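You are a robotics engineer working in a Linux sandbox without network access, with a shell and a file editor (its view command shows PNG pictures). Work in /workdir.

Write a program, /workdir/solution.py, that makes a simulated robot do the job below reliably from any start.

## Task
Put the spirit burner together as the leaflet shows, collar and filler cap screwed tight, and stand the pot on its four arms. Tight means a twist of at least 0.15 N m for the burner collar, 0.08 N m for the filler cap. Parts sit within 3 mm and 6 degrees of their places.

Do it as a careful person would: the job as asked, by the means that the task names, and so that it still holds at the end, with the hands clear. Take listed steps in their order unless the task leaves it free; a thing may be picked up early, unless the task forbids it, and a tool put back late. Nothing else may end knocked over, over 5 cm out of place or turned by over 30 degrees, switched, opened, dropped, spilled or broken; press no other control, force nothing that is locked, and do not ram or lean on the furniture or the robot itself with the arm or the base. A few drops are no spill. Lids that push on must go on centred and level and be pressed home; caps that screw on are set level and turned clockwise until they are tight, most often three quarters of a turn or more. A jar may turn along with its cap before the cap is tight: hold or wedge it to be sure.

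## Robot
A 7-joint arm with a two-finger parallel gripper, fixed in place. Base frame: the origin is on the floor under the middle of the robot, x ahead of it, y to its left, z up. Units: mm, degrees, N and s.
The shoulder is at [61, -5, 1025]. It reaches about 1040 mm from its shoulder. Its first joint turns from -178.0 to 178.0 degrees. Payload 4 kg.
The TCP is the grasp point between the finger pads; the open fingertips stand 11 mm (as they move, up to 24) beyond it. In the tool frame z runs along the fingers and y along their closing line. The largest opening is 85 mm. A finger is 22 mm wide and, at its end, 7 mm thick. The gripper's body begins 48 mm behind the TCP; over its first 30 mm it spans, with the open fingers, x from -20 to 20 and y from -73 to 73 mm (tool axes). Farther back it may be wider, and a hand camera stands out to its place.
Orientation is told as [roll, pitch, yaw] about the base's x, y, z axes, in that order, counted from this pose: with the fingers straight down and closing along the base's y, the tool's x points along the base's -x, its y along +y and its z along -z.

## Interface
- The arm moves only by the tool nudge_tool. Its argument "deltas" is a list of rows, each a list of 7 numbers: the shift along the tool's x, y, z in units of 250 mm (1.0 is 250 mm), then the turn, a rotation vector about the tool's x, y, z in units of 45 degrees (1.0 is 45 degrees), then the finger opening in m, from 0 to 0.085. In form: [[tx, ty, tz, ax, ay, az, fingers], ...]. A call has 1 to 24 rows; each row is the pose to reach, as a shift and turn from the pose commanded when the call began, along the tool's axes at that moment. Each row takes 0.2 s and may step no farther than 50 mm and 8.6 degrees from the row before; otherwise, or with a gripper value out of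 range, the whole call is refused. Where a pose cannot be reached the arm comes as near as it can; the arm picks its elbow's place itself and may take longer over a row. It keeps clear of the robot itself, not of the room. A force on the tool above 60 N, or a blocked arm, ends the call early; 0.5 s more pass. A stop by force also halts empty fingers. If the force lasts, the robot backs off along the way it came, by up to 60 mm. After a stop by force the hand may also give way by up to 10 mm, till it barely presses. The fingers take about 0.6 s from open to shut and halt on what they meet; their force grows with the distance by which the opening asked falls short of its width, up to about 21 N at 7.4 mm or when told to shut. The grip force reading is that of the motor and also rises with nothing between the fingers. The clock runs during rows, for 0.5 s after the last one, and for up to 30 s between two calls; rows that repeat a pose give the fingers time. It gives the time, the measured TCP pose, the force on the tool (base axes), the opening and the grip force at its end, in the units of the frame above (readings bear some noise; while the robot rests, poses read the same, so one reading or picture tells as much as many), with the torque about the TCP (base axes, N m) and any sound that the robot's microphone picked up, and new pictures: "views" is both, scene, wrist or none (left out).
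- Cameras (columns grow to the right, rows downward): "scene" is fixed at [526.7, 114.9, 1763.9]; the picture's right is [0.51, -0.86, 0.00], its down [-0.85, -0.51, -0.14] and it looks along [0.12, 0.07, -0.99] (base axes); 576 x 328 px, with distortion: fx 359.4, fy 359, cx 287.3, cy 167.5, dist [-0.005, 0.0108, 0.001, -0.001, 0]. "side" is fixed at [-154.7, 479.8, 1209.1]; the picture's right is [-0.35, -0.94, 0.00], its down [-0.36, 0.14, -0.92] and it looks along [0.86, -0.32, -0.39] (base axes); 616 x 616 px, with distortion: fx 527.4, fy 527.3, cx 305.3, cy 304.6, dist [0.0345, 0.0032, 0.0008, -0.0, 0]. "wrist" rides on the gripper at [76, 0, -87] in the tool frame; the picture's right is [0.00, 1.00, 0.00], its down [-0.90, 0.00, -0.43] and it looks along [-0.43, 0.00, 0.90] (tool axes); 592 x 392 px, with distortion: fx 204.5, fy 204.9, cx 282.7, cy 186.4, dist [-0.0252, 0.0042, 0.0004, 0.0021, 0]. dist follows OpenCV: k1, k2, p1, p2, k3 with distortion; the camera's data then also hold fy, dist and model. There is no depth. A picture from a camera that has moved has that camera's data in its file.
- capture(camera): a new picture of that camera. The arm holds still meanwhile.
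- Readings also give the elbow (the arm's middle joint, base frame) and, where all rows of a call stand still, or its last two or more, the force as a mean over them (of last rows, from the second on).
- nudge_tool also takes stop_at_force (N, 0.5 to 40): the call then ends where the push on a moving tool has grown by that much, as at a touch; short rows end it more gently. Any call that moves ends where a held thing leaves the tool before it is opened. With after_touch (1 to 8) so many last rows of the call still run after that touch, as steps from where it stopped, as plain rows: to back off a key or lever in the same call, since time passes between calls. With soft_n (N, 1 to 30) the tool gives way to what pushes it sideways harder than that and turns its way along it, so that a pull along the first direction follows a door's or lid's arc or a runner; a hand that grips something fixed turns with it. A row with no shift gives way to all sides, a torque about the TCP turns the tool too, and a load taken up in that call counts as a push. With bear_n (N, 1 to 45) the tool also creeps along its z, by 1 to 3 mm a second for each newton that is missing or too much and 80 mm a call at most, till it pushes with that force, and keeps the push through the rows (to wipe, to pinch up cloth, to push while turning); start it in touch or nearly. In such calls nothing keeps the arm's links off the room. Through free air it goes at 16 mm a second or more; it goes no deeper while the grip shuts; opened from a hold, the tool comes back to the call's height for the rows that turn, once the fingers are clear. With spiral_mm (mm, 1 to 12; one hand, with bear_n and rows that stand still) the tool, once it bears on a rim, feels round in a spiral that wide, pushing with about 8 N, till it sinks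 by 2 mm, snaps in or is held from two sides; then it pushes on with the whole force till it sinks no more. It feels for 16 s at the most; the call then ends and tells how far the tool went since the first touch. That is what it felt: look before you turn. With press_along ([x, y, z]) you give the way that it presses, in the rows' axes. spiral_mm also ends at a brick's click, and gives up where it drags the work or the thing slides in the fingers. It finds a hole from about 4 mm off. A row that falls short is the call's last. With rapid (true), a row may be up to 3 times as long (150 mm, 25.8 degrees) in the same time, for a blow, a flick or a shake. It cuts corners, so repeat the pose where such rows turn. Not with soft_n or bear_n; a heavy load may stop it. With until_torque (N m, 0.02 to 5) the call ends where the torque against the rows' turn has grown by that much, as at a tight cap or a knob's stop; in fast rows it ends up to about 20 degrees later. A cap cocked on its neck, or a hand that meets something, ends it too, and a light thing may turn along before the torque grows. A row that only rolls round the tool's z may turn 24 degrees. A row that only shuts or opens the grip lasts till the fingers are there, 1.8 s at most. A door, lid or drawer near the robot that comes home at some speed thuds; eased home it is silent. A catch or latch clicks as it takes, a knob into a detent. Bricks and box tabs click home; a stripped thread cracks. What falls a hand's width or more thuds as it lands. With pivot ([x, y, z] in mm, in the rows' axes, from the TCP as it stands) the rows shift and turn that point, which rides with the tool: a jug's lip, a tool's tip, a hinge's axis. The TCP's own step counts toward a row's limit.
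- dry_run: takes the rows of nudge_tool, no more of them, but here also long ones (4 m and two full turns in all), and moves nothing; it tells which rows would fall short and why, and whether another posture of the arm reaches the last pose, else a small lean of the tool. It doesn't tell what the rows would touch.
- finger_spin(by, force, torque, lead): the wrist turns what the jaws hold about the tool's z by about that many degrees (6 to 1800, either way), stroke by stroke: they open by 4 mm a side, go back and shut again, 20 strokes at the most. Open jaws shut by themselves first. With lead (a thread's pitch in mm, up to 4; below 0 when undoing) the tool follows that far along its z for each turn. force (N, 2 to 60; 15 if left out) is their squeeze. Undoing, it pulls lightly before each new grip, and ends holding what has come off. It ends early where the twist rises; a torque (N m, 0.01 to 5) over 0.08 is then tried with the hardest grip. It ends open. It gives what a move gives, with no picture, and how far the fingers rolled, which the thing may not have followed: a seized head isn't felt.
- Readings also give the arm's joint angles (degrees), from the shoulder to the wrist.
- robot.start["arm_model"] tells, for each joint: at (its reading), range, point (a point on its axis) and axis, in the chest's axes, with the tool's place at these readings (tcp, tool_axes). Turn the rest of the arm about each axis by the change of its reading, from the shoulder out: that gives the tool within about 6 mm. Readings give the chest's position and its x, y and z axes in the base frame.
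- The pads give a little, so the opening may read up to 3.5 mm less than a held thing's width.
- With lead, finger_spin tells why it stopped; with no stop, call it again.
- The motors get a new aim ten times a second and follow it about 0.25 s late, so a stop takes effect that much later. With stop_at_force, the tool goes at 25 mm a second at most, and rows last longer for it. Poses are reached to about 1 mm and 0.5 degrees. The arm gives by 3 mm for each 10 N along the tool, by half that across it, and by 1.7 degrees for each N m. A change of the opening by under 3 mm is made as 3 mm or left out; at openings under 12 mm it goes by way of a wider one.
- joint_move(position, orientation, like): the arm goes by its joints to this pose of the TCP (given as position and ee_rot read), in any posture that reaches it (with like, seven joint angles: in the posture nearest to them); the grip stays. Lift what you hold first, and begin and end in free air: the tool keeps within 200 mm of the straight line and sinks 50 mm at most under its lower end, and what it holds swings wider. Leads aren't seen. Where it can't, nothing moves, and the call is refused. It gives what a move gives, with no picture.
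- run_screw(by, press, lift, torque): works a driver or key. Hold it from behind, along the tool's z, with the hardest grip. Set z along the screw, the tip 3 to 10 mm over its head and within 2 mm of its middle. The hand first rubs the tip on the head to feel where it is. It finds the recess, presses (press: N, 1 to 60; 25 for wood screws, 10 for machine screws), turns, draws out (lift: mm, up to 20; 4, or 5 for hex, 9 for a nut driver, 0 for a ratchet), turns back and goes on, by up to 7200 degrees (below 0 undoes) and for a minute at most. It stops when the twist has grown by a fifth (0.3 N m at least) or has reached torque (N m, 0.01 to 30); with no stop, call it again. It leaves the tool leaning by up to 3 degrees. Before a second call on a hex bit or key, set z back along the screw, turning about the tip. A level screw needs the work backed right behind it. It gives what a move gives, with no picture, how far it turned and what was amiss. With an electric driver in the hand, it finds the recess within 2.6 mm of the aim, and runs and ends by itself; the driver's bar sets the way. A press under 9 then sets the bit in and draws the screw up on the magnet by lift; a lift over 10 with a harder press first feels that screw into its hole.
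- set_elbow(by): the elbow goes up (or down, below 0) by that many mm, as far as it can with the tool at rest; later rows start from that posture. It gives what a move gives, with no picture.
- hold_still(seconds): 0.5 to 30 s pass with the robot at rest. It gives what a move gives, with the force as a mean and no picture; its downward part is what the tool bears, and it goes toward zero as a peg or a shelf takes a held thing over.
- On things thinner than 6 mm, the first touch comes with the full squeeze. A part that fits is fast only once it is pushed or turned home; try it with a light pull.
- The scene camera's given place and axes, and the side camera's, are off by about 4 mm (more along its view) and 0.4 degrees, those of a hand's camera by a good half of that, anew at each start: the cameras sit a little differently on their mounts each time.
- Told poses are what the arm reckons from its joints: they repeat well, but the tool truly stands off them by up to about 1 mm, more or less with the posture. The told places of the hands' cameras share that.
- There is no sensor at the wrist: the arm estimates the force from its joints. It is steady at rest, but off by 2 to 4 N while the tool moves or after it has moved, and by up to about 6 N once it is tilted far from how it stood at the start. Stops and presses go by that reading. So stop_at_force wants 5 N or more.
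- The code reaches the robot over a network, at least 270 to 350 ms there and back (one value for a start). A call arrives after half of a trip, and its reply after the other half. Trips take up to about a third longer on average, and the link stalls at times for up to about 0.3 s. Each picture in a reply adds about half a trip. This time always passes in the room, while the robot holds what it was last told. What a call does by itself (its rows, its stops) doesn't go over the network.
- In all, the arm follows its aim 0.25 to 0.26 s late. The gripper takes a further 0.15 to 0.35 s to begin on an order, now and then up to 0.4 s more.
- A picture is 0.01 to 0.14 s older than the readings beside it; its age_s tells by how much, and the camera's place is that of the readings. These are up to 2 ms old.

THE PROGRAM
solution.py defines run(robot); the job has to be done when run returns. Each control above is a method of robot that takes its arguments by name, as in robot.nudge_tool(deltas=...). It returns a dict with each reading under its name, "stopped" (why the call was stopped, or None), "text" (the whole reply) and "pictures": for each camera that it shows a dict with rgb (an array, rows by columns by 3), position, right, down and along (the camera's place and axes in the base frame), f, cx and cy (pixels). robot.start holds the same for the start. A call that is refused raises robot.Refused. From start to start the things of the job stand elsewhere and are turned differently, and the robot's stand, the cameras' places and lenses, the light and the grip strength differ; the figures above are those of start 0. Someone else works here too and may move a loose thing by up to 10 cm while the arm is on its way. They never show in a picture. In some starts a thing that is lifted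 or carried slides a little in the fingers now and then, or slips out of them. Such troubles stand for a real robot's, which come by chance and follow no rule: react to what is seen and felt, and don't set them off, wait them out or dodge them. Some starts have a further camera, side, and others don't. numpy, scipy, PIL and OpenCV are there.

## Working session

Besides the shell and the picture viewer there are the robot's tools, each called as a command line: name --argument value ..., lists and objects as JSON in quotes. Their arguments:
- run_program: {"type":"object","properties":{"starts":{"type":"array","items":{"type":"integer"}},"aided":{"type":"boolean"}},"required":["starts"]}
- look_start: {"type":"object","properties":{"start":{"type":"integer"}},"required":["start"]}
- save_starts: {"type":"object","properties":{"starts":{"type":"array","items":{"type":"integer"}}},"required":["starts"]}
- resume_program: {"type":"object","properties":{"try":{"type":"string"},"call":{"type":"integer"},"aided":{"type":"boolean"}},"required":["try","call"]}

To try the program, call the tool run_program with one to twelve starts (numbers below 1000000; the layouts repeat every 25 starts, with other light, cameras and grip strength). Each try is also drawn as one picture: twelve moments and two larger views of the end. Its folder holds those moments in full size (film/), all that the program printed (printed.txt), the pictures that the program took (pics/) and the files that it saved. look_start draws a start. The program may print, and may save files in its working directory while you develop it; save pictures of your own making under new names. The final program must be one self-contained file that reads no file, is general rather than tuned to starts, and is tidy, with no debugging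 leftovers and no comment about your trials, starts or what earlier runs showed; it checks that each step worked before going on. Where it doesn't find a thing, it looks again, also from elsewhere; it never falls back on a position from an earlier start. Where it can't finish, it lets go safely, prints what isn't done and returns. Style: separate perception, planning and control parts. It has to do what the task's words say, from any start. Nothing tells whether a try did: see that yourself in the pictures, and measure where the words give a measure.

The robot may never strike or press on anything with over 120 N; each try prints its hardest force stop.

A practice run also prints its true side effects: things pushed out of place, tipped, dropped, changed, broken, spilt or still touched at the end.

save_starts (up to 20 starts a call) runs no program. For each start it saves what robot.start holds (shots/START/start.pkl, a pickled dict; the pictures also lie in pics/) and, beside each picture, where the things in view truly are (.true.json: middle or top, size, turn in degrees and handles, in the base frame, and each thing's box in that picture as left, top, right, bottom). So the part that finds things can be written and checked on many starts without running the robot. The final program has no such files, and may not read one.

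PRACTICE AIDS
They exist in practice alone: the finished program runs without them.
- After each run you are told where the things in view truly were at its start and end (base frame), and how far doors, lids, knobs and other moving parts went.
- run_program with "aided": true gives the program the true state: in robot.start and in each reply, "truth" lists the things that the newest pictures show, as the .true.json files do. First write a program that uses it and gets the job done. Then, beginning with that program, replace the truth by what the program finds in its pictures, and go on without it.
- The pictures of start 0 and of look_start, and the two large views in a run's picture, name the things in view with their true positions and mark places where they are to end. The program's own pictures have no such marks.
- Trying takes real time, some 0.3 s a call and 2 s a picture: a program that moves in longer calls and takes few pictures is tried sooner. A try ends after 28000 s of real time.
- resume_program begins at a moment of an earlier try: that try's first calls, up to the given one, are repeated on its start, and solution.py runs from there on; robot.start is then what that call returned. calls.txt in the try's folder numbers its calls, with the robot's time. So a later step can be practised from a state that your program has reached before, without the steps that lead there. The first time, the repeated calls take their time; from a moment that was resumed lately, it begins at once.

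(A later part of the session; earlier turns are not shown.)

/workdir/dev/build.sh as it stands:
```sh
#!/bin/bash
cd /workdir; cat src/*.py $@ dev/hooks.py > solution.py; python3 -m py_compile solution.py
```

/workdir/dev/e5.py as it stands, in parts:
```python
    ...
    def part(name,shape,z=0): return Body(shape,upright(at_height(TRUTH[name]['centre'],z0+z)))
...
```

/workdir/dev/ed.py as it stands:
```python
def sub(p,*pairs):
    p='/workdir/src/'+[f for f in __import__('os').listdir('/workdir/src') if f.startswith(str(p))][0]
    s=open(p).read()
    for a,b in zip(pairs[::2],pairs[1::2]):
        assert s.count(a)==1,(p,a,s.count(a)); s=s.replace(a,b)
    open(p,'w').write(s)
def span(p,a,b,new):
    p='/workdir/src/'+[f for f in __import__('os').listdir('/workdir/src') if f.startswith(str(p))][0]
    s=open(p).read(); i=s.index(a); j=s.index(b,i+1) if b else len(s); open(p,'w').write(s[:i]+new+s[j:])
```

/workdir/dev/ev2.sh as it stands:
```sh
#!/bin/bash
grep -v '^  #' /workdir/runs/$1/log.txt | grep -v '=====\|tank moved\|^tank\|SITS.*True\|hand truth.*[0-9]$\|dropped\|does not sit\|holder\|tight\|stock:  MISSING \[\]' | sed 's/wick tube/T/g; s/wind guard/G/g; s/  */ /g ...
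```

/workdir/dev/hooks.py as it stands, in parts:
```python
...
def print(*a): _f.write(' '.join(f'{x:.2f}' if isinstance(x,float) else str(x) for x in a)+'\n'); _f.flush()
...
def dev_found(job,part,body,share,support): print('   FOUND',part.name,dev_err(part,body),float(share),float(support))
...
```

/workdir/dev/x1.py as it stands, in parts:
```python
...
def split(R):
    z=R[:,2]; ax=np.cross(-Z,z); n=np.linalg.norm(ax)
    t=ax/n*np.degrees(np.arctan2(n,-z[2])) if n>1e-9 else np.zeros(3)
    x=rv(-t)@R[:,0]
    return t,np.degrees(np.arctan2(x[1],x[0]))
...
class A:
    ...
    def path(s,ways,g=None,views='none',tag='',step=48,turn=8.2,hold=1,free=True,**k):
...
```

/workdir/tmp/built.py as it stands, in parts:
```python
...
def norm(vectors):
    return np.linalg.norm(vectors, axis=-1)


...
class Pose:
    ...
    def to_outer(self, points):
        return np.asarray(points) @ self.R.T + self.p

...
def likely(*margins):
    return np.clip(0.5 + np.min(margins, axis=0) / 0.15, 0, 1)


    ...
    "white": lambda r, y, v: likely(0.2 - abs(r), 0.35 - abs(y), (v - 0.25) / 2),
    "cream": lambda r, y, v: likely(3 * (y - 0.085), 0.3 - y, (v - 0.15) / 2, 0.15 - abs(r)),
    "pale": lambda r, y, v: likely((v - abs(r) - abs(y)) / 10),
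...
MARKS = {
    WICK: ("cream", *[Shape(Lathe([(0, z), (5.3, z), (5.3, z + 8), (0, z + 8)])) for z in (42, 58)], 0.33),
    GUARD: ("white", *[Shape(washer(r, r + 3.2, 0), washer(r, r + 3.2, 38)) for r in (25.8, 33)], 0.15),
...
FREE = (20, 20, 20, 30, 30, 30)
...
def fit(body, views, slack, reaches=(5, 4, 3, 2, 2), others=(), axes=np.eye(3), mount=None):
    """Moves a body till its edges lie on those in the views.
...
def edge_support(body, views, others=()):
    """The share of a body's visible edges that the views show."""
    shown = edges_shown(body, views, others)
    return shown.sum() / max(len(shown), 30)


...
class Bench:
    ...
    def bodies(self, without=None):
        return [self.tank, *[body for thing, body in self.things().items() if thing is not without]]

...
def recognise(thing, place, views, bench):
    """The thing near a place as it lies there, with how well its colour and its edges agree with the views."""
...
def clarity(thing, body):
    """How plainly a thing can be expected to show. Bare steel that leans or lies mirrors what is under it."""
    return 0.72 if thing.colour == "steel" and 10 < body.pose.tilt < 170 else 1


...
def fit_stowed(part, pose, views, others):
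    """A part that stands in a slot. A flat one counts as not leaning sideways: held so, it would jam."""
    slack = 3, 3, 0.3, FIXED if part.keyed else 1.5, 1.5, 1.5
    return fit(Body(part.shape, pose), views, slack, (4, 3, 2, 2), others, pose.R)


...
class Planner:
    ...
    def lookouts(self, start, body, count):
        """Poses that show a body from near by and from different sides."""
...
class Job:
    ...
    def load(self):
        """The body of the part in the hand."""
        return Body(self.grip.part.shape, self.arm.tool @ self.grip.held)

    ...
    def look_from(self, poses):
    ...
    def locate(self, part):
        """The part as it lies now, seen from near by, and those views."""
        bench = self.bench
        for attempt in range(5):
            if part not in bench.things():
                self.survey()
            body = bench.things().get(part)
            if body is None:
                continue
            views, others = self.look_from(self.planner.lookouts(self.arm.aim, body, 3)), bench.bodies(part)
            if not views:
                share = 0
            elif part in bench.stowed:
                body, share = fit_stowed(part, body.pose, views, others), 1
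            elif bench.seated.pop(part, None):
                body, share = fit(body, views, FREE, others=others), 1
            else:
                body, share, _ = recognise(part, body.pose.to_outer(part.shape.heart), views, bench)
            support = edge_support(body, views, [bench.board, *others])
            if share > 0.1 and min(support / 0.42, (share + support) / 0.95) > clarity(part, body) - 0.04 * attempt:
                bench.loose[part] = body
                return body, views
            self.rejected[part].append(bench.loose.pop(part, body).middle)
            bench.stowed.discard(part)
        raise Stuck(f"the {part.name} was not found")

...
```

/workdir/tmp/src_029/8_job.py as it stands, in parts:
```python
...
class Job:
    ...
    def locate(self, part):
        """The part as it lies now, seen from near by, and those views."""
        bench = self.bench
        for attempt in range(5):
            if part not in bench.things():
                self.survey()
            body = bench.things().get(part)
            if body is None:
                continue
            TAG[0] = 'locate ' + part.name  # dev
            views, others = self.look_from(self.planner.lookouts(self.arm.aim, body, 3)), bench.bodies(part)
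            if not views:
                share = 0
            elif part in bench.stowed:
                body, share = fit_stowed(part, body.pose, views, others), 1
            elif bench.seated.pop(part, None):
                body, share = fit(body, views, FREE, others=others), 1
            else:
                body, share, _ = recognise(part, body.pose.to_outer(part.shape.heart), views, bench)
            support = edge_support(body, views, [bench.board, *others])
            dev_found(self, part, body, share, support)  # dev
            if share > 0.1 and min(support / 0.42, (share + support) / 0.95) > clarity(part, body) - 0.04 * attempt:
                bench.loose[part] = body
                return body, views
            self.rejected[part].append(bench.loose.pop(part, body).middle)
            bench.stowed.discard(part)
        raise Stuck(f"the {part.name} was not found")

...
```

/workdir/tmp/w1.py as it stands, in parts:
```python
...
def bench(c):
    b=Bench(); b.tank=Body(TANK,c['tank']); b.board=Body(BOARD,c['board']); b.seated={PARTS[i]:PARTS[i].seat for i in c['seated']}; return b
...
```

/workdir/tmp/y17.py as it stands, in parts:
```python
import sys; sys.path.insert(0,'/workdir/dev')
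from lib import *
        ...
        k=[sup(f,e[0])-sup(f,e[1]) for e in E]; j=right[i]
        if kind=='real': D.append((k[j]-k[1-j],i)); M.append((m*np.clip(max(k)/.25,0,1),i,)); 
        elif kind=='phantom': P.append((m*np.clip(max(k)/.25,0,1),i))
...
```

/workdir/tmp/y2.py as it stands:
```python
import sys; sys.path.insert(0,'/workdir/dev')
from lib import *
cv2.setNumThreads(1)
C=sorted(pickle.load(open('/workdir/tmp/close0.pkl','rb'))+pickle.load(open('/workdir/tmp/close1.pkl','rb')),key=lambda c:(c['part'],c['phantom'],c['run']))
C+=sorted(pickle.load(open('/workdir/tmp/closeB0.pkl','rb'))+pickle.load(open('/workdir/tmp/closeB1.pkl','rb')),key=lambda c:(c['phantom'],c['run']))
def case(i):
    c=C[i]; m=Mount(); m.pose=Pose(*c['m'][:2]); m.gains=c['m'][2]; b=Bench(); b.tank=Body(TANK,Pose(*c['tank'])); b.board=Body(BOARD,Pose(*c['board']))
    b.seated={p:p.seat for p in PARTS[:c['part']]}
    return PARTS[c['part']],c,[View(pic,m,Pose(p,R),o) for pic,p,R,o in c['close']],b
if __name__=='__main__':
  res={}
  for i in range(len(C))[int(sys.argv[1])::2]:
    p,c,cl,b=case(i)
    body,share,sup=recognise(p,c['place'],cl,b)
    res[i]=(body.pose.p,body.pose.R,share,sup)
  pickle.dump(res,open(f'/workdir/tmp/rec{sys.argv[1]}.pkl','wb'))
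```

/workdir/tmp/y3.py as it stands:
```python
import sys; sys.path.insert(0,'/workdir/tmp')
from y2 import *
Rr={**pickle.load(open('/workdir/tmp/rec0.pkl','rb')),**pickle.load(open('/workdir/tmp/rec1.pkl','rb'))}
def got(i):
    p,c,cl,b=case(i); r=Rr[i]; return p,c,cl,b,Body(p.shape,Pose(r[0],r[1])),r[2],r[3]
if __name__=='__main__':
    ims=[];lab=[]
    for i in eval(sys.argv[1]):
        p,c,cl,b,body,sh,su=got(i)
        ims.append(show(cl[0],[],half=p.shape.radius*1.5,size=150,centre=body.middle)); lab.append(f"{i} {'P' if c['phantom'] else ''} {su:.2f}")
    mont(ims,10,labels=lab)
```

```bash
cd /workdir && python3 - <<'P'
import sys; sys.path.insert(0,'/workdir/dev')
from ed import *
sub(2,'likely(3 * (y - 0.085), 0.3 - y, (v - 0.15) / 2, 0.15 - abs(r))','likely(3 * (y - 0.085), 0.24 - y, (v + 0.05) / 2, 0.15 - abs(r))','for z in (42, 58)], 0.33)','for z in (42, 58)], 0.27)')
P
sed -i 's/dict(c=old,e=.*})\?\.items():/dict(c=old).items():/; s/dict(c=old,e=.*)).items():/dict(c=old).items():/; s#/\.25,0,1#/.27,0,1#g' tmp/y17.py; python3 tmp/y17.py | tail -n1
python3 - <<'P'
import pickle,glob
for d in sorted(glob.glob('/workdir/runs/030_*')):
    L=pickle.load(open(d+'/log.pkl','rb')); t=[t for _,r in L for t in r['truth'] or [] if t['name']=='wick tube' and 'tilt' in t][-1]
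    s=open(d+'/log.txt').read()
    print(d[-3:],t['centre'][2],'tilt',t['tilt'],'drops',s.count('DROP'),'board grips',s.count('grip board'),[l[11:45] for l in s.split('\n') if l.startswith('wick tube:') and 'dropped' not in l and 'does not sit' not in l][:4])
P
(python3 tmp/y2.py 0 > tmp/o0.txt 2>&1 &  python3 tmp/y2.py 1 > tmp/o1.txt 2>&1; wait); cat tmp/o0.txt tmp/o1.txt | tail -n 3
cat > tmp/y18.py <<'P'
import sys; sys.path.insert(0,'/workdir/tmp')
from y3 import *
o=[];n=0
for i in range(len(C)):
    p,c,cl,b,body,sh,su=got(i); e=norm(body.middle-c['t']['centre'])
    acc=next((a for a in range(5) if sh>0.1 and min(su/.42,(sh+su)/.95)>clarity(p,body)-.04*a),None)
    if c['phantom'] and acc is not None or not c['phantom'] and (acc!=0 or e>5): o.append(f"{i}{'P' if c['phantom'] else ''}:{acc} e{e:.0f} {sh:.2f}/{su:.2f}")
print(len(C),'; '.join(o))
P
python3 tmp/y18.py
```

```text
c end 125:.19 35:.34 129:.37 0:.37 46:.39 | real 5:.43 64:.50 182:.51 66:.52 62:.52 | ph 203:.35 193:.37 189:.39 80:.43 74:.49
260 743.0 tilt 90 drops 3 board grips 1 []
261 776.0 tilt 0 drops 3 board grips 3 []
262 776.0 tilt 0 drops 3 board grips 0 []
263 743.0 tilt 90 drops 2 board grips 2 []
264 776.0 tilt 0 drops 3 board grips 3 []
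265 776.0 tilt 0 drops 3 board grips 3 []
266 776.0 tilt 0 drops 1 board grips 0 []
267 743.0 tilt 90 drops 3 board grips 4 []
268 743.0 tilt 90 drops 2 board grips 1 ['its place cannot be reached so']
269 6.0 tilt 90 drops 2 board grips 0 []
270 776.0 tilt 0 drops 3 board grips 0 []
271 776.0 tilt 0 drops 3 board grips 2 ['it slipped out of the fingers']
205 40:0 e13 0.30/0.39; 58:0 e9 0.32/0.45; 59:None e7 0.07/0.40; 74P:0 e522 0.30/0.49; 80P:0 e642 0.30/0.43; 82P:1 e413 0.30/0.37; 83P:4 e458 0.30/0.24; 89P:3 e514 0.30/0.31; 90P:0 e196 0.30/0.70; 91P:0 e189 0.30/0.69; 94:None e11 0.10/0.25; 99P:4 e342 0.27/0.28; 121P:3 e319 0.20/0.37; 132:0 e8 0.32/0.38; 156:1 e32 0.30/0.35; 157:0 e6 0.30/0.44; 164:4 e12 0.30/0.25; 177:0 e7 0.30/0.57; 178:0 e6 0.30/0.58; 181:3 e31 0.30/0.28; 186P:0 e504 0.32/0.45; 188P:3 e559 0.21/0.37; 189P:0 e573 0.30/0.39; 190P:4 e570 0.30/0.26; 203P:1 e428 0.30/0.35; 204P:3 e514 0.27/0.33
```

```bash
cd /workdir && dev/build.sh dev/e12.py
```

```text
(no output)
```

run_program --starts '[260,263,267,268,275,276]' --aided true

```text
start 260: the program ran to its end; ended at 683 s after 137 calls; force stops 0; side effects: none; picture: runs/031_start260/film.png
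truly, at the start (base frame, mm): spirit tank middle [612.0, 202.0, 761.0], turned -45.0 degrees; wick tube middle [431.0, 212.0, 767.0], turned -45.0 degrees; fibre seal middle [376.0, 354.0, 734.0], turned -120.0 degrees; flame crown middle [504.0, 148.0, 743.0], turned 160.0 degrees; wind guard middle [512.0, 366.0, 756.0], turned -98.0 degrees; copper snuffer middle [650.0, 363.0, 745.0], turned -26.0 degrees; pot arm middle [629.0, 52.0, 779.0], turned -135.0 degrees; pot arm middle [656.0, 25.0, 779.0], turned -135.0 degrees; pot arm middle [682.0, -2.0, 779.0], turned -135.0 degrees; pot arm middle [709.0, -29.0, 779.0], turned -135.0 degrees; one cup pot middle [780.0, 97.0, 778.0], turned -128.0 degrees; burner collar middle [540.0, 93.0, 746.0], turned -135.0 degrees; filler cap middle [771.0, 243.0, 735.0], turned -167.0 degrees; wick block middle [431.0, 212.0, 747.0], turned -45.0 degrees; grey work board middle [594.0, 184.0, 731.0], turned -45.0 degrees; carrier stem middle [421.0, 491.0, 820.0], turned -45.0 degrees
truly, at the end (base frame, mm): spirit tank middle [612.0, 202.0, 761.0], turned -45.0 degrees; wick tube middle [470.0, 273.0, 743.0], turned 59.0 degrees; fibre seal middle [376.0, 354.0, 734.0], turned -120.0 degrees; flame crown middle [492.0, 229.0, 743.0], turned 159.0 degrees; wind guard middle [512.0, 366.0, 756.0], turned -98.0 degrees; copper snuffer middle [650.0, 363.0, 745.0], turned -26.0 degrees; pot arm middle [629.0, 52.0, 779.0], turned -135.0 degrees; pot arm middle [656.0, 25.0, 779.0], turned -135.0 degrees; pot arm middle [683.0, -2.0, 779.0], turned -135.0 degrees; pot arm middle [709.0, -29.0, 779.0], turned -135.0 degrees; one cup pot middle [780.0, 97.0, 778.0], turned -128.0 degrees; burner collar middle [540.0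, 93.0, 746.0], turned -135.0 degrees; filler cap middle [771.0, 243.0, 735.0], turned -167.0 degrees; arm rack middle [654.0, -4.0, 749.0], turned -45.0 degrees; drying towel middle [997.0, 25.0, 758.0], its own corners [[981.0, -103.0, 744.0], [971.0, -9.0, 731.0], [1090.0, 48.0, 754.0], [894.0, 92.0, 773.0]], 22% lying open

start 263: the program ran to its end; ended at 828 s after 170 calls; force stops 0; side effects: none; picture: runs/031_start263/film.png
truly, at the start (base frame, mm): spirit tank middle [612.0, 272.0, 761.0], turned -45.0 degrees; wick tube middle [431.0, 283.0, 767.0], turned -45.0 degrees; fibre seal middle [371.0, 432.0, 727.0], turned -50.0 degrees; flame crown middle [466.0, 315.0, 743.0], turned -156.0 degrees; wind guard middle [508.0, 490.0, 756.0], turned -49.0 degrees; copper snuffer middle [777.0, 334.0, 735.0], turned 129.0 degrees; pot arm middle [629.0, 122.0, 779.0], turned -135.0 degrees; pot arm middle [656.0, 96.0, 779.0], turned -135.0 degrees; pot arm middle [682.0, 69.0, 779.0], turned -135.0 degrees; pot arm middle [709.0, 42.0, 779.0], turned -135.0 degrees; one cup pot middle [799.0, 178.0, 778.0], turned -113.0 degrees; burner collar middle [302.0, 376.0, 740.0], turned -129.0 degrees; filler cap middle [534.0, 421.0, 747.0], turned 142.0 degrees; wick block middle [431.0, 283.0, 747.0], turned -45.0 degrees; small tea glass middle [286.0, 435.0, 764.0], turned -45.0 degrees; small tea glass middle [350.0, 499.0, 764.0], turned -45.0 degrees
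truly, at the end (base frame, mm): spirit tank middle [612.0, 272.0, 761.0], turned -45.0 degrees; wick tube middle [492.0, 248.0, 743.0], turned -122.0 degrees; fibre seal middle [371.0, 432.0, 727.0], turned -50.0 degrees; flame crown middle [466.0, 315.0, 743.0], turned -156.0 degrees; wind guard middle [508.0, 490.0, 756.0], turned -49.0 degrees; copper snuffer middle [777.0, 334.0, 735.0], turned 129.0 degrees; pot arm middle [629.0, 123.0, 779.0], turned -135.0 degrees; pot arm middle [656.0, 96.0, 779.0], turned -135.0 degrees; pot arm middle [683.0, 69.0, 779.0], turned -135.0 degrees; pot arm middle [709.0, 42.0, 779.0], turned -135.0 degrees; one cup pot middle [799.0, 178.0, 778.0], turned -113.0 degrees; burner collar middle [302.0, 376.0, 740.0], turned -129.0 degrees; filler cap middle [534.0, 421.0, 747.0], turned 142.0 degrees; arm rack middle [654.0, 67.0, 749.0], turned -45.0 degrees; dry tag middle [868.0, -147.0, 767.0], turned 45.0 degrees; grey work board middle [594.0, 255.0, 731.0], turned -45.0 degrees

start 267: the program ran to its end; ended at 590 s after 131 calls; force stops 0; side effects: none; picture: runs/031_start267/film.png
truly, at the start (base frame, mm): spirit tank middle [612.0, 272.0, 761.0], turned -45.0 degrees; wick tube middle [431.0, 283.0, 767.0], turned -45.0 degrees; fibre seal middle [489.0, 142.0, 735.0], turned 137.0 degrees; flame crown middle [666.0, 387.0, 743.0], turned 132.0 degrees; wind guard middle [470.0, 451.0, 756.0], turned 145.0 degrees; copper snuffer middle [625.0, 476.0, 735.0], turned 141.0 degrees; pot arm middle [629.0, 122.0, 779.0], turned -135.0 degrees; pot arm middle [656.0, 96.0, 779.0], turned -135.0 degrees; pot arm middle [682.0, 69.0, 779.0], turned -135.0 degrees; pot arm middle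 [709.0, 42.0, 779.0], turned -135.0 degrees; one cup pot middle [773.0, 193.0, 778.0], turned -3.0 degrees; burner collar middle [356.0, 323.0, 746.0], turned 134.0 degrees; filler cap middle [553.0, 164.0, 747.0], turned -164.0 degrees; wick block middle [431.0, 283.0, 747.0], turned -45.0 degrees; small tea glass middle [286.0, 435.0, 764.0], turned -45.0 degrees; grey work board middle [594.0, 255.0, 731.0], turned -45.0 degrees
truly, at the end (base frame, mm): spirit tank middle [612.0, 272.0, 761.0], turned -45.0 degrees; wick tube middle [487.0, 361.0, 743.0], turned -120.0 degrees; fibre seal middle [489.0, 142.0, 735.0], turned 137.0 degrees; flame crown middle [666.0, 387.0, 743.0], turned 132.0 degrees; wind guard middle [470.0, 451.0, 756.0], turned 145.0 degrees; copper snuffer middle [625.0, 476.0, 735.0], turned 141.0 degrees; pot arm middle [629.0, 123.0, 779.0], turned -135.0 degrees; pot arm middle [656.0, 96.0, 779.0], turned -135.0 degrees; pot arm middle [683.0, 69.0, 779.0], turned -135.0 degrees; pot arm middle [709.0, 42.0, 779.0], turned -135.0 degrees; one cup pot middle [773.0, 193.0, 778.0], turned -3.0 degrees; burner collar middle [356.0, 323.0, 746.0], turned 134.0 degrees; filler cap middle [553.0, 164.0, 747.0], turned -164.0 degrees; wick block middle [431.0, 283.0, 747.0], turned -45.0 degrees; grey work board middle [594.0, 255.0, 731.0], turned -45.0 degrees; arm rack middle [654.0, 67.0, 749.0], turned -45.0 degrees

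start 268: the program ran to its end; ended at 812 s after 179 calls; force stops 0; side effects: none; picture: runs/031_start268/film.png
truly, at the start (base frame, mm): spirit tank middle [682.0, 343.0, 761.0], turned -45.0 degrees; wick tube middle [502.0, 354.0, 767.0], turned -45.0 degrees; fibre seal middle [460.0, 520.0, 727.0], turned -86.0 degrees; flame crown middle [549.0, 405.0, 743.0], turned -45.0 degrees; wind guard middle [536.0, 488.0, 756.0], turned -143.0 degrees; copper snuffer middle [785.0, 410.0, 757.0], turned 168.0 degrees; pot arm middle [699.0, 193.0, 779.0], turned -135.0 degrees; pot arm middle [726.0, 166.0, 779.0], turned -135.0 degrees; pot arm middle [753.0, 139.0, 779.0], turned -135.0 degrees; pot arm middle [780.0, 113.0, 779.0], turned -135.0 degrees; one cup pot middle [852.0, 244.0, 778.0], turned -37.0 degrees; burner collar middle [401.0, 459.0, 741.0], turned 11.0 degrees; filler cap middle [577.0, 286.0, 747.0], turned -3.0 degrees; arm rack middle [725.0, 138.0, 749.0], turned -45.0 degrees; wick block middle [502.0, 354.0, 747.0], turned -45.0 degrees
truly, at the end (base frame, mm): spirit tank middle [682.0, 343.0, 761.0], turned -45.0 degrees; wick tube middle [647.0, 483.0, 743.0], turned 120.0 degrees; fibre seal middle [460.0, 520.0, 727.0], turned -86.0 degrees; flame crown middle [549.0, 405.0, 743.0], turned -45.0 degrees; wind guard middle [536.0, 488.0, 756.0], turned -143.0 degrees; copper snuffer middle [785.0, 410.0, 757.0], turned 168.0 degrees; pot arm middle [700.0, 193.0, 779.0], turned -135.0 degrees; pot arm middle [726.0, 166.0, 779.0], turned -135.0 degrees; pot arm middle [753.0, 140.0, 779.0], turned -135.0 degrees; pot arm middle [780.0, 113.0, 779.0], turned -135.0 degrees; one cup pot middle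 [852.0, 244.0, 778.0], turned -37.0 degrees; burner collar middle [401.0, 459.0, 741.0], turned 11.0 degrees; filler cap middle [577.0, 286.0, 747.0], turned -3.0 degrees; drying towel middle [1068.0, 166.0, 758.0], its own corners [[1052.0, 38.0, 744.0], [1042.0, 133.0, 731.0], [1161.0, 189.0, 754.0], [965.0, 233.0, 773.0]], 22% lying open; linen tray middle [1046.0, 116.0, 745.0], turned -45.0 degrees; arm rack middle [725.0, 138.0, 749.0], turned -45.0 degrees

start 275: the program ran to its end; ended at 603 s after 125 calls; force stops 0; side effects: none; picture: runs/031_start275/film.png
truly, at the start (base frame, mm): spirit tank middle [682.0, 272.0, 761.0], turned -45.0 degrees; wick tube middle [502.0, 283.0, 767.0], turned -45.0 degrees; fibre seal middle [490.0, 457.0, 739.0], turned 91.0 degrees; flame crown middle [564.0, 221.0, 743.0], turned 96.0 degrees; wind guard middle [586.0, 486.0, 756.0], turned -68.0 degrees; copper snuffer middle [539.0, 259.0, 757.0], turned -140.0 degrees; pot arm middle [699.0, 122.0, 779.0], turned -135.0 degrees; pot arm middle [726.0, 96.0, 779.0], turned -135.0 degrees; pot arm middle [753.0, 69.0, 779.0], turned -135.0 degrees; pot arm middle [780.0, 42.0, 779.0], turned -135.0 degrees; one cup pot middle [852.0, 173.0, 778.0], turned -37.0 degrees; burner collar middle [557.0, 392.0, 746.0], turned 12.0 degrees; filler cap middle [686.0, 436.0, 747.0], turned 123.0 degrees
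truly, at the end (base frame, mm): spirit tank middle [682.0, 272.0, 761.0], turned -45.0 degrees; wick tube middle [545.0, 278.0, 743.0], turned -139.0 degrees; fibre seal middle [490.0, 458.0, 739.0], turned 91.0 degrees; flame crown middle [564.0, 221.0, 743.0], turned 96.0 degrees; wind guard middle [586.0, 486.0, 756.0], turned -68.0 degrees; copper snuffer middle [539.0, 259.0, 757.0], turned -140.0 degrees; pot arm middle [700.0, 123.0, 779.0], turned -135.0 degrees; pot arm middle [726.0, 96.0, 779.0], turned -135.0 degrees; pot arm middle [753.0, 69.0, 779.0], turned -135.0 degrees; pot arm middle [780.0, 42.0, 779.0], turned -135.0 degrees; one cup pot middle [852.0, 173.0, 778.0], turned -37.0 degrees; burner collar middle [557.0, 392.0, 746.0], turned 12.0 degrees; filler cap middle [686.0, 436.0, 747.0], turned 123.0 degrees; drying towel middle [1068.0, 96.0, 758.0], its own corners [[1052.0, -33.0, 744.0], [1042.0, 62.0, 731.0], [1161.0, 119.0, 754.0], [965.0, 163.0, 773.0]], 22% lying open; linen tray middle [1046.0, 45.0, 745.0], turned -45.0 degrees; arm rack middle [725.0, 67.0, 749.0], turned -45.0 degrees

start 276: the program ran to its end; ended at 999 s after 238 calls; force stops 0; side effects: none; picture: runs/031_start276/film.png
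truly, at the start (base frame, mm): spirit tank middle [494.0, 287.0, 761.0], turned 44.0 degrees; wick tube middle [325.0, 318.0, 767.0], turned -45.0 degrees; fibre seal middle [384.0, 576.0, 734.0], turned -120.0 degrees; flame crown middle [576.0, 408.0, 743.0], turned 118.0 degrees; wind guard middle [417.0, 455.0, 756.0], turned -125.0 degrees; copper snuffer middle [482.0, 496.0, 757.0], turned 115.0 degrees; pot arm middle [523.0, 158.0, 779.0], turned -135.0 degrees; pot arm middle [550.0, 131.0, 779.0], turned -135.0 degrees; pot arm middle [576.0, 104.0, 779.0], turned -135.0 degrees; pot arm middle [603.0, 77.0, 779.0], turned -135.0 degrees; one cup pot middle [675.0, 208.0, 778.0], turned -37.0 degrees; burner collar middle [291.0, 392.0, 746.0], turned 29.0 degrees; filler cap middle [356.0, 383.0, 747.0], turned 143.0 degrees; wick block middle [325.0, 318.0, 747.0], turned -45.0 degrees; grey work board middle [488.0, 290.0, 731.0], turned -45.0 degrees; carrier stem middle [315.0, 598.0, 820.0], turned -45.0 degrees
truly, at the end (base frame, mm): spirit tank middle [494.0, 287.0, 761.0], turned 44.0 degrees; wick tube middle [328.0, 449.0, 743.0], turned 180.0 degrees; fibre seal middle [384.0, 576.0, 734.0], turned -120.0 degrees; flame crown middle [576.0, 408.0, 743.0], turned 118.0 degrees; wind guard middle [417.0, 455.0, 756.0], turned -125.0 degrees; copper snuffer middle [482.0, 496.0, 757.0], turned 115.0 degrees; pot arm middle [523.0, 158.0, 779.0], turned -135.0 degrees; pot arm middle [550.0, 131.0, 779.0], turned -135.0 degrees; pot arm middle [577.0, 104.0, 779.0], turned -135.0 degrees; pot arm middle [603.0, 77.0, 779.0], turned -135.0 degrees; one cup pot middle [675.0, 208.0, 778.0], turned -37.0 degrees; burner collar middle [291.0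, 392.0, 746.0], turned 29.0 degrees; filler cap middle [356.0, 383.0, 747.0], turned 143.0 degrees; arm rack middle [548.0, 103.0, 749.0], turned -45.0 degrees; drying towel middle [891.0, 131.0, 758.0], its own corners [[875.0, 3.0, 744.0], [865.0, 98.0, 731.0], [984.0, 154.0, 754.0], [788.0, 198.0, 773.0]], 22% lying open; burner leaflet middle [749.0, 503.0, 858.0], turned -36.0 degrees
```

```bash
cd /workdir && cp tmp/solution_027.py solution.py; for s in 275 267 260; do echo "--- $s"; dev/ev2.sh 031_start$s 9000 | tr ';' '\n' | grep -v '^SITS' | tail -n 16 | sed 's/FOUND T err/F/; s/T: //' | tr '\n' ';' | cut -c1-800; echo; done; grep -n 'cream' src/2_catalogue.py | cut -c1-130; diff <(grep -A3 '"cream": ' runs/031_start275/solution.py | head -1) <(grep '"cream": ' src/2_catalogue.py) && echo same
```

```text
--- 275
F [-.5 1.1 -.3] tilt 90/90 .30 .37;grip seat [16.48 . 51.39] 142.50 12 26;still [1.18 -.96 -.] .46;DROP T 12 24 [-71.61 -22.82 94.92];LIES T [-101.43 -93.1 6.28] 90 err [.2 .7 -.3] tilt 90/90;F [.2 .7 -.3] tilt 90/90 .30 .23;F [.2 .7 -.3] tilt 90/90 .30 .24;stock: tube err [318.4 -264.8 6.7] tilt 0/90 !!! MISSING [];F [319.9 -265.6 6.7] tilt 180/90 !!! .26 .31;stock: tube err [294.3 -61.5 18.7] tilt 180/90 !!! MISSING [];F [284.7 -54. 18.7] tilt 180/90 !!! .35 .13;stock: MISSING ['T'];STUCK the T was not found;real 1841;;;

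--- 267
still [.01 .45 -.] .39;DROP T 9 20 [-8.7 -121.68 110.25];LIES T [-11.86 -100.2 10.17] 80 err [-.4 1.4 -1.8] tilt 76/80;F [-.1 1.7 -1.2] tilt 77/80 .34 .49;grip board [-31.73 . 27.18] 97.50 12 26;still [-.04 -.13 -.] .45;F [-1.9 .8 -.2] tilt 90/90 .30 .35;F [1. -.7 -.2] tilt 90/90 .30 .32;F [-1.5 1.6 -.2] tilt 90/90 .30 .25;stock: MISSING ['T'];stock: tube err [75. -111.6 50.6] tilt 176/90 !!! MISSING [];F [75.2 -92.5 31.] tilt 159/90 !!! .24 .29;STUCK the T was not found;real 1943;;;

--- 260
F [432.8 -204.6 -12.5] tilt 90/90 !!! .30 .15;F [-.5 1.7 -.5] tilt 90/90 .30 .34;grip seat [16.48 . 52.89] 142.50 12 26;still [.89 -.86 -.] .50;the fingers met something;F [-.4 2. -.5] tilt 90/90 .30 .34;stock: tube err [500.2 -134.1 19.] tilt 22/90 !!! MISSING [];F [519.9 -123.8 -9.8] tilt 92/90 !!! .13 .43;stock: MISSING ['T'];stock: tube err [321.8 -329.2 5.7] tilt 11/90 !!! MISSING [];F [334.2 -310.5 6.5] tilt 0/90 !!! .28 .32;stock: MISSING ['T'];STUCK the T was not found;real 2201;;;

56:    "cream": lambda r, y, v: likely(3 * (y - 0.085), 0.24 - y, (v + 0.05) / 2, 0.15 - abs(r)),
150:    WICK: ("cream", *[Shape(Lathe([(0, z), (5.3, z), (5.3, z + 8), (0, z + 8)])) for z in (42, 58)], 0.27),
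same
```

```bash
cd /workdir && python3 - <<'P'
import sys; sys.path.insert(0,'/workdir/dev')
from ed import *
span(8,'''            views, others = self.look_from(self.planner.lookouts(self.arm.aim, body, 3))''','''            dev_found(''','''            views, others = self.look_from(self.planner.lookouts(self.arm.aim, body, 3)), bench.bodies(part)
            share, support = 1, 0
            if not views:
                share = 0
            elif part in bench.stowed:
                body = fit_stowed(part, body.pose, views, others)
            elif bench.seated.pop(part, None):
                body = fit(body, views, FREE, others=others)
            else:
                body, share, support = recognise(part, body.pose.to_outer(part.shape.heart), views, bench)
            support = max(support, edge_support(body, views, [bench.board, *others]))
''')
P
sed -i 's/    acc=next((a for a in range(5) if sh>0.1 and min(su/    su=max(su,edge_support(body,cl,[b.board,*b.bodies()]))\n&/' tmp/y18.py; python3 tmp/y18.py | tr ';' '\n' | grep -v 'P:' | tr '\n' ';'; echo
for s in 260 263 267 268 275 276; do grep -h '^wick tube:' runs/031_start$s/log.txt | grep -v 'dropped\|does not sit' | sed "s/^/$s /" | cut -c1-80; done; grep -B2 'fingers met' runs/031_start260/log.txt | cut -c1-260; grep -h ' still ' runs/03[01]*/log.txt | awk '{print $NF}' | sort -n | head -n 6 | tr '\n' ' '
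```

```text
205 40:0 e13 0.30/0.39; 58:0 e9 0.32/0.45; 59:None e7 0.07/0.40; 94:None e11 0.10/0.25; 132:0 e8 0.32/0.38; 156:1 e32 0.30/0.35; 157:0 e6 0.30/0.44; 164:4 e12 0.30/0.25; 177:0 e7 0.30/0.57; 178:0 e6 0.30/0.58; 181:3 e31 0.30/0.28;
260 wick tube: the fingers met something
   still [ 0.89 -0.86 -0.  ] 0.50
  #85 395s nudge 8 {'stop_at_force': 8} [500.8, 255.5, 768.8] [0.1, 52.6, -31.9] F [0.6, 1.1, -1.1] [0.18, -0.11, 0.13] w 25.50 0.00 [-7, 86, -59, 50, 18, 93, 118] STOP stopped in row 7: the force on the tool changed by as much as was asked; the commanded pose
wick tube: the fingers met something
0.26 0.35 0.37 0.38 0.39 0.41 
```

```bash
cd /workdir && dev/build.sh dev/e12.py
```

```text
(no output)
```

run_program --starts '[260,263,267,268,275,276]' --aided true

```text
start 260: the program ran to its end; ended at 705 s after 213 calls; force stops 0; side effects: none; picture: runs/032_start260/film.png
truly, at the start (base frame, mm): spirit tank middle [612.0, 202.0, 761.0], turned -45.0 degrees; wick tube middle [431.0, 212.0, 767.0], turned -45.0 degrees; fibre seal middle [376.0, 354.0, 734.0], turned -120.0 degrees; flame crown middle [504.0, 148.0, 743.0], turned 160.0 degrees; wind guard middle [512.0, 366.0, 756.0], turned -98.0 degrees; copper snuffer middle [650.0, 363.0, 745.0], turned -26.0 degrees; pot arm middle [629.0, 52.0, 779.0], turned -135.0 degrees; pot arm middle [656.0, 25.0, 779.0], turned -135.0 degrees; pot arm middle [682.0, -2.0, 779.0], turned -135.0 degrees; pot arm middle [709.0, -29.0, 779.0], turned -135.0 degrees; one cup pot middle [780.0, 97.0, 778.0], turned -128.0 degrees; burner collar middle [540.0, 93.0, 746.0], turned -135.0 degrees; filler cap middle [771.0, 243.0, 735.0], turned -167.0 degrees; wick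 block middle [431.0, 212.0, 747.0], turned -45.0 degrees; grey work board middle [594.0, 184.0, 731.0], turned -45.0 degrees; carrier stem middle [421.0, 491.0, 820.0], turned -45.0 degrees
truly, at the end (base frame, mm): spirit tank middle [612.0, 202.0, 761.0], turned -45.0 degrees; wick tube middle [611.0, 202.0, 776.0], turned 75.0 degrees; fibre seal middle [375.0, 354.0, 734.0], turned -120.0 degrees; flame crown middle [504.0, 148.0, 743.0], turned 160.0 degrees; wind guard middle [512.0, 366.0, 756.0], turned -98.0 degrees; copper snuffer middle [650.0, 363.0, 745.0], turned -26.0 degrees; pot arm middle [622.0, 46.0, 779.0], turned -131.0 degrees; pot arm middle [651.0, 21.0, 779.0], turned -131.0 degrees; pot arm middle [680.0, -4.0, 779.0], turned -131.0 degrees; pot arm middle [708.0, -29.0, 779.0], turned -131.0 degrees; one cup pot middle [780.0, 97.0, 778.0], turned -128.0 degrees; burner collar middle [540.0, 93.0, 746.0], turned -135.0 degrees; filler cap middle [771.0, 243.0, 735.0], turned -167.0 degrees; arm rack middle [651.0, -8.0, 749.0], turned -41.0 degrees; grey work board middle [594.0, 184.0, 731.0], turned -45.0 degrees; drying towel middle [997.0, 25.0, 758.0], its own corners [[981.0, -103.0, 744.0], [971.0, -9.0, 731.0], [1090.0, 48.0, 754.0], [894.0, 92.0, 773.0]], 22% lying open

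start 263: the program ran to its end; ended at 621 s after 147 calls; force stops 0; side effects: none; picture: runs/032_start263/film.png
truly, at the start (base frame, mm): spirit tank middle [612.0, 272.0, 761.0], turned -45.0 degrees; wick tube middle [431.0, 283.0, 767.0], turned -45.0 degrees; fibre seal middle [371.0, 432.0, 727.0], turned -50.0 degrees; flame crown middle [466.0, 315.0, 743.0], turned -156.0 degrees; wind guard middle [508.0, 490.0, 756.0], turned -49.0 degrees; copper snuffer middle [777.0, 334.0, 735.0], turned 129.0 degrees; pot arm middle [629.0, 122.0, 779.0], turned -135.0 degrees; pot arm middle [656.0, 96.0, 779.0], turned -135.0 degrees; pot arm middle [682.0, 69.0, 779.0], turned -135.0 degrees; pot arm middle [709.0, 42.0, 779.0], turned -135.0 degrees; one cup pot middle [799.0, 178.0, 778.0], turned -113.0 degrees; burner collar middle [302.0, 376.0, 740.0], turned -129.0 degrees; filler cap middle [534.0, 421.0, 747.0], turned 142.0 degrees; wick block middle [431.0, 283.0, 747.0], turned -45.0 degrees; small tea glass middle [286.0, 435.0, 764.0], turned -45.0 degrees; small tea glass middle [350.0, 499.0, 764.0], turned -45.0 degrees
truly, at the end (base frame, mm): spirit tank middle [612.0, 272.0, 761.0], turned -45.0 degrees; wick tube middle [612.0, 272.0, 776.0], turned -47.0 degrees; flame crown middle [466.0, 315.0, 743.0], turned -156.0 degrees; wind guard middle [508.0, 490.0, 756.0], turned -49.0 degrees; copper snuffer middle [777.0, 334.0, 735.0], turned 129.0 degrees; pot arm middle [629.0, 123.0, 779.0], turned -135.0 degrees; pot arm middle [656.0, 96.0, 779.0], turned -135.0 degrees; pot arm middle [683.0, 69.0, 779.0], turned -135.0 degrees; pot arm middle [710.0, 42.0, 779.0], turned -135.0 degrees; one cup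 pot middle [799.0, 178.0, 778.0], turned -113.0 degrees; burner collar middle [302.0, 376.0, 740.0], turned -129.0 degrees; filler cap middle [534.0, 421.0, 747.0], turned 142.0 degrees; grey work board middle [594.0, 255.0, 731.0], turned -45.0 degrees; wick block middle [432.0, 282.0, 747.0], turned -45.0 degrees; arm rack middle [654.0, 67.0, 749.0], turned -45.0 degrees; burner leaflet middle [791.0, 481.0, 858.0], turned -43.0 degrees

start 267: the program ran to its end; ended at 510 s after 150 calls; force stops 0; side effects: none; picture: runs/032_start267/film.png
truly, at the start (base frame, mm): spirit tank middle [612.0, 272.0, 761.0], turned -45.0 degrees; wick tube middle [431.0, 283.0, 767.0], turned -45.0 degrees; fibre seal middle [489.0, 142.0, 735.0], turned 137.0 degrees; flame crown middle [666.0, 387.0, 743.0], turned 132.0 degrees; wind guard middle [470.0, 451.0, 756.0], turned 145.0 degrees; copper snuffer middle [625.0, 476.0, 735.0], turned 141.0 degrees; pot arm middle [629.0, 122.0, 779.0], turned -135.0 degrees; pot arm middle [656.0, 96.0, 779.0], turned -135.0 degrees; pot arm middle [682.0, 69.0, 779.0], turned -135.0 degrees; pot arm middle [709.0, 42.0, 779.0], turned -135.0 degrees; one cup pot middle [773.0, 193.0, 778.0], turned -3.0 degrees; burner collar middle [356.0, 323.0, 746.0], turned 134.0 degrees; filler cap middle [553.0, 164.0, 747.0], turned -164.0 degrees; wick block middle [431.0, 283.0, 747.0], turned -45.0 degrees; small tea glass middle [286.0, 435.0, 764.0], turned -45.0 degrees; grey work board middle [594.0, 255.0, 731.0], turned -45.0 degrees
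truly, at the end (base frame, mm): spirit tank middle [612.0, 272.0, 761.0], turned -45.0 degrees; wick tube middle [612.0, 273.0, 776.0], turned -106.0 degrees; fibre seal middle [489.0, 142.0, 735.0], turned 137.0 degrees; flame crown middle [666.0, 387.0, 743.0], turned 132.0 degrees; wind guard middle [469.0, 451.0, 756.0], turned 145.0 degrees; copper snuffer middle [625.0, 476.0, 735.0], turned 141.0 degrees; pot arm middle [629.0, 123.0, 779.0], turned -135.0 degrees; pot arm middle [656.0, 96.0, 779.0], turned -135.0 degrees; pot arm middle [683.0, 69.0, 779.0], turned -135.0 degrees; pot arm middle [710.0, 42.0, 779.0], turned -135.0 degrees; one cup pot middle [773.0, 193.0, 778.0], turned -3.0 degrees; burner collar middle [356.0, 323.0, 746.0], turned 134.0 degrees; filler cap middle [553.0, 164.0, 747.0], turned -164.0 degrees; arm rack middle [654.0, 67.0, 749.0], turned -45.0 degrees; grey work board middle [594.0, 255.0, 731.0], turned -45.0 degrees; burner leaflet middle [832.0, 465.0, 858.0], turned -57.0 degrees

start 268: the program ran to its end; ended at 425 s after 114 calls; force stops 0; side effects: none; picture: runs/032_start268/film.png
truly, at the start (base frame, mm): spirit tank middle [682.0, 343.0, 761.0], turned -45.0 degrees; wick tube middle [502.0, 354.0, 767.0], turned -45.0 degrees; fibre seal middle [460.0, 520.0, 727.0], turned -86.0 degrees; flame crown middle [549.0, 405.0, 743.0], turned -45.0 degrees; wind guard middle [536.0, 488.0, 756.0], turned -143.0 degrees; copper snuffer middle [785.0, 410.0, 757.0], turned 168.0 degrees; pot arm middle [699.0, 193.0, 779.0], turned -135.0 degrees; pot arm middle [726.0, 166.0, 779.0], turned -135.0 degrees; pot arm middle [753.0, 139.0, 779.0], turned -135.0 degrees; pot arm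 middle [780.0, 113.0, 779.0], turned -135.0 degrees; one cup pot middle [852.0, 244.0, 778.0], turned -37.0 degrees; burner collar middle [401.0, 459.0, 741.0], turned 11.0 degrees; filler cap middle [577.0, 286.0, 747.0], turned -3.0 degrees; arm rack middle [725.0, 138.0, 749.0], turned -45.0 degrees; wick block middle [502.0, 354.0, 747.0], turned -45.0 degrees
truly, at the end (base frame, mm): spirit tank middle [682.0, 343.0, 761.0], turned -45.0 degrees; wick tube middle [682.0, 343.0, 776.0], turned 70.0 degrees; fibre seal middle [460.0, 520.0, 727.0], turned -86.0 degrees; flame crown middle [549.0, 405.0, 743.0], turned -45.0 degrees; wind guard middle [536.0, 488.0, 756.0], turned -143.0 degrees; copper snuffer middle [785.0, 410.0, 757.0], turned 168.0 degrees; pot arm middle [700.0, 193.0, 779.0], turned -135.0 degrees; pot arm middle [727.0, 166.0, 779.0], turned -135.0 degrees; pot arm middle [753.0, 140.0, 779.0], turned -135.0 degrees; pot arm middle [780.0, 113.0, 779.0], turned -135.0 degrees; one cup pot middle [852.0, 244.0, 778.0], turned -37.0 degrees; burner collar middle [401.0, 459.0, 741.0], turned 11.0 degrees; filler cap middle [576.0, 289.0, 747.0], turned -2.0 degrees; grey work board middle [665.0, 325.0, 731.0], turned -45.0 degrees; arm rack middle [725.0, 138.0, 749.0], turned -45.0 degrees; wick block middle [502.0, 353.0, 747.0], turned -45.0 degrees

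start 275: the program ran to its end; ended at 573 s after 164 calls; force stops 0; side effects: none; picture: runs/032_start275/film.png
truly, at the start (base frame, mm): spirit tank middle [682.0, 272.0, 761.0], turned -45.0 degrees; wick tube middle [502.0, 283.0, 767.0], turned -45.0 degrees; fibre seal middle [490.0, 457.0, 739.0], turned 91.0 degrees; flame crown middle [564.0, 221.0, 743.0], turned 96.0 degrees; wind guard middle [586.0, 486.0, 756.0], turned -68.0 degrees; copper snuffer middle [539.0, 259.0, 757.0], turned -140.0 degrees; pot arm middle [699.0, 122.0, 779.0], turned -135.0 degrees; pot arm middle [726.0, 96.0, 779.0], turned -135.0 degrees; pot arm middle [753.0, 69.0, 779.0], turned -135.0 degrees; pot arm middle [780.0, 42.0, 779.0], turned -135.0 degrees; one cup pot middle [852.0, 173.0, 778.0], turned -37.0 degrees; burner collar middle [557.0, 392.0, 746.0], turned 12.0 degrees; filler cap middle [686.0, 436.0, 747.0], turned 123.0 degrees
truly, at the end (base frame, mm): spirit tank middle [682.0, 272.0, 761.0], turned -45.0 degrees; wick tube middle [683.0, 273.0, 776.0], turned 111.0 degrees; fibre seal middle [490.0, 457.0, 739.0], turned 91.0 degrees; flame crown middle [564.0, 221.0, 743.0], turned 96.0 degrees; wind guard middle [586.0, 486.0, 756.0], turned -68.0 degrees; copper snuffer middle [536.0, 340.0, 747.0], turned -115.0 degrees; pot arm middle [700.0, 123.0, 779.0], turned -135.0 degrees; pot arm middle [727.0, 96.0, 779.0], turned -135.0 degrees; pot arm middle [753.0, 69.0, 779.0], turned -135.0 degrees; pot arm middle [780.0, 42.0, 779.0], turned -135.0 degrees; one cup pot middle [852.0, 173.0, 778.0], turned -37.0 degrees; burner collar middle [557.0, 392.0, 746.0], turned 12.0 degrees; filler cap middle [686.0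, 436.0, 747.0], turned 123.0 degrees; grey work board middle [665.0, 255.0, 731.0], turned -45.0 degrees; arm rack middle [725.0, 67.0, 749.0], turned -45.0 degrees; wick block middle [502.0, 283.0, 747.0], turned -45.0 degrees

start 276: the program ran to its end; ended at 573 s after 173 calls; force stops 0; side effects: none; picture: runs/032_start276/film.png
truly, at the start (base frame, mm): spirit tank middle [494.0, 287.0, 761.0], turned 44.0 degrees; wick tube middle [325.0, 318.0, 767.0], turned -45.0 degrees; fibre seal middle [384.0, 576.0, 734.0], turned -120.0 degrees; flame crown middle [576.0, 408.0, 743.0], turned 118.0 degrees; wind guard middle [417.0, 455.0, 756.0], turned -125.0 degrees; copper snuffer middle [482.0, 496.0, 757.0], turned 115.0 degrees; pot arm middle [523.0, 158.0, 779.0], turned -135.0 degrees; pot arm middle [550.0, 131.0, 779.0], turned -135.0 degrees; pot arm middle [576.0, 104.0, 779.0], turned -135.0 degrees; pot arm middle [603.0, 77.0, 779.0], turned -135.0 degrees; one cup pot middle [675.0, 208.0, 778.0], turned -37.0 degrees; burner collar middle [291.0, 392.0, 746.0], turned 29.0 degrees; filler cap middle [356.0, 383.0, 747.0], turned 143.0 degrees; wick block middle [325.0, 318.0, 747.0], turned -45.0 degrees; grey work board middle [488.0, 290.0, 731.0], turned -45.0 degrees; carrier stem middle [315.0, 598.0, 820.0], turned -45.0 degrees
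truly, at the end (base frame, mm): spirit tank middle [494.0, 287.0, 761.0], turned 44.0 degrees; wick tube middle [494.0, 287.0, 776.0], turned -166.0 degrees; fibre seal middle [384.0, 576.0, 734.0], turned -120.0 degrees; flame crown middle [576.0, 408.0, 743.0], turned 118.0 degrees; wind guard middle [418.0, 456.0, 756.0], turned -125.0 degrees; copper snuffer middle [482.0, 496.0, 757.0], turned 115.0 degrees; pot arm middle [523.0, 158.0, 779.0], turned -135.0 degrees; pot arm middle [550.0, 131.0, 779.0], turned -135.0 degrees; pot arm middle [577.0, 104.0, 779.0], turned -135.0 degrees; pot arm middle [603.0, 77.0, 779.0], turned -135.0 degrees; one cup pot middle [675.0, 208.0, 778.0], turned -37.0 degrees; burner collar middle [291.0, 392.0, 746.0], turned 29.0 degrees; filler cap middle [354.0, 382.0, 747.0], turned 141.0 degrees; grey work board middle [488.0, 290.0, 731.0], turned -45.0 degrees; wick block middle [325.0, 318.0, 747.0], turned -45.0 degrees; arm rack middle [548.0, 103.0, 749.0], turned -45.0 degrees
```

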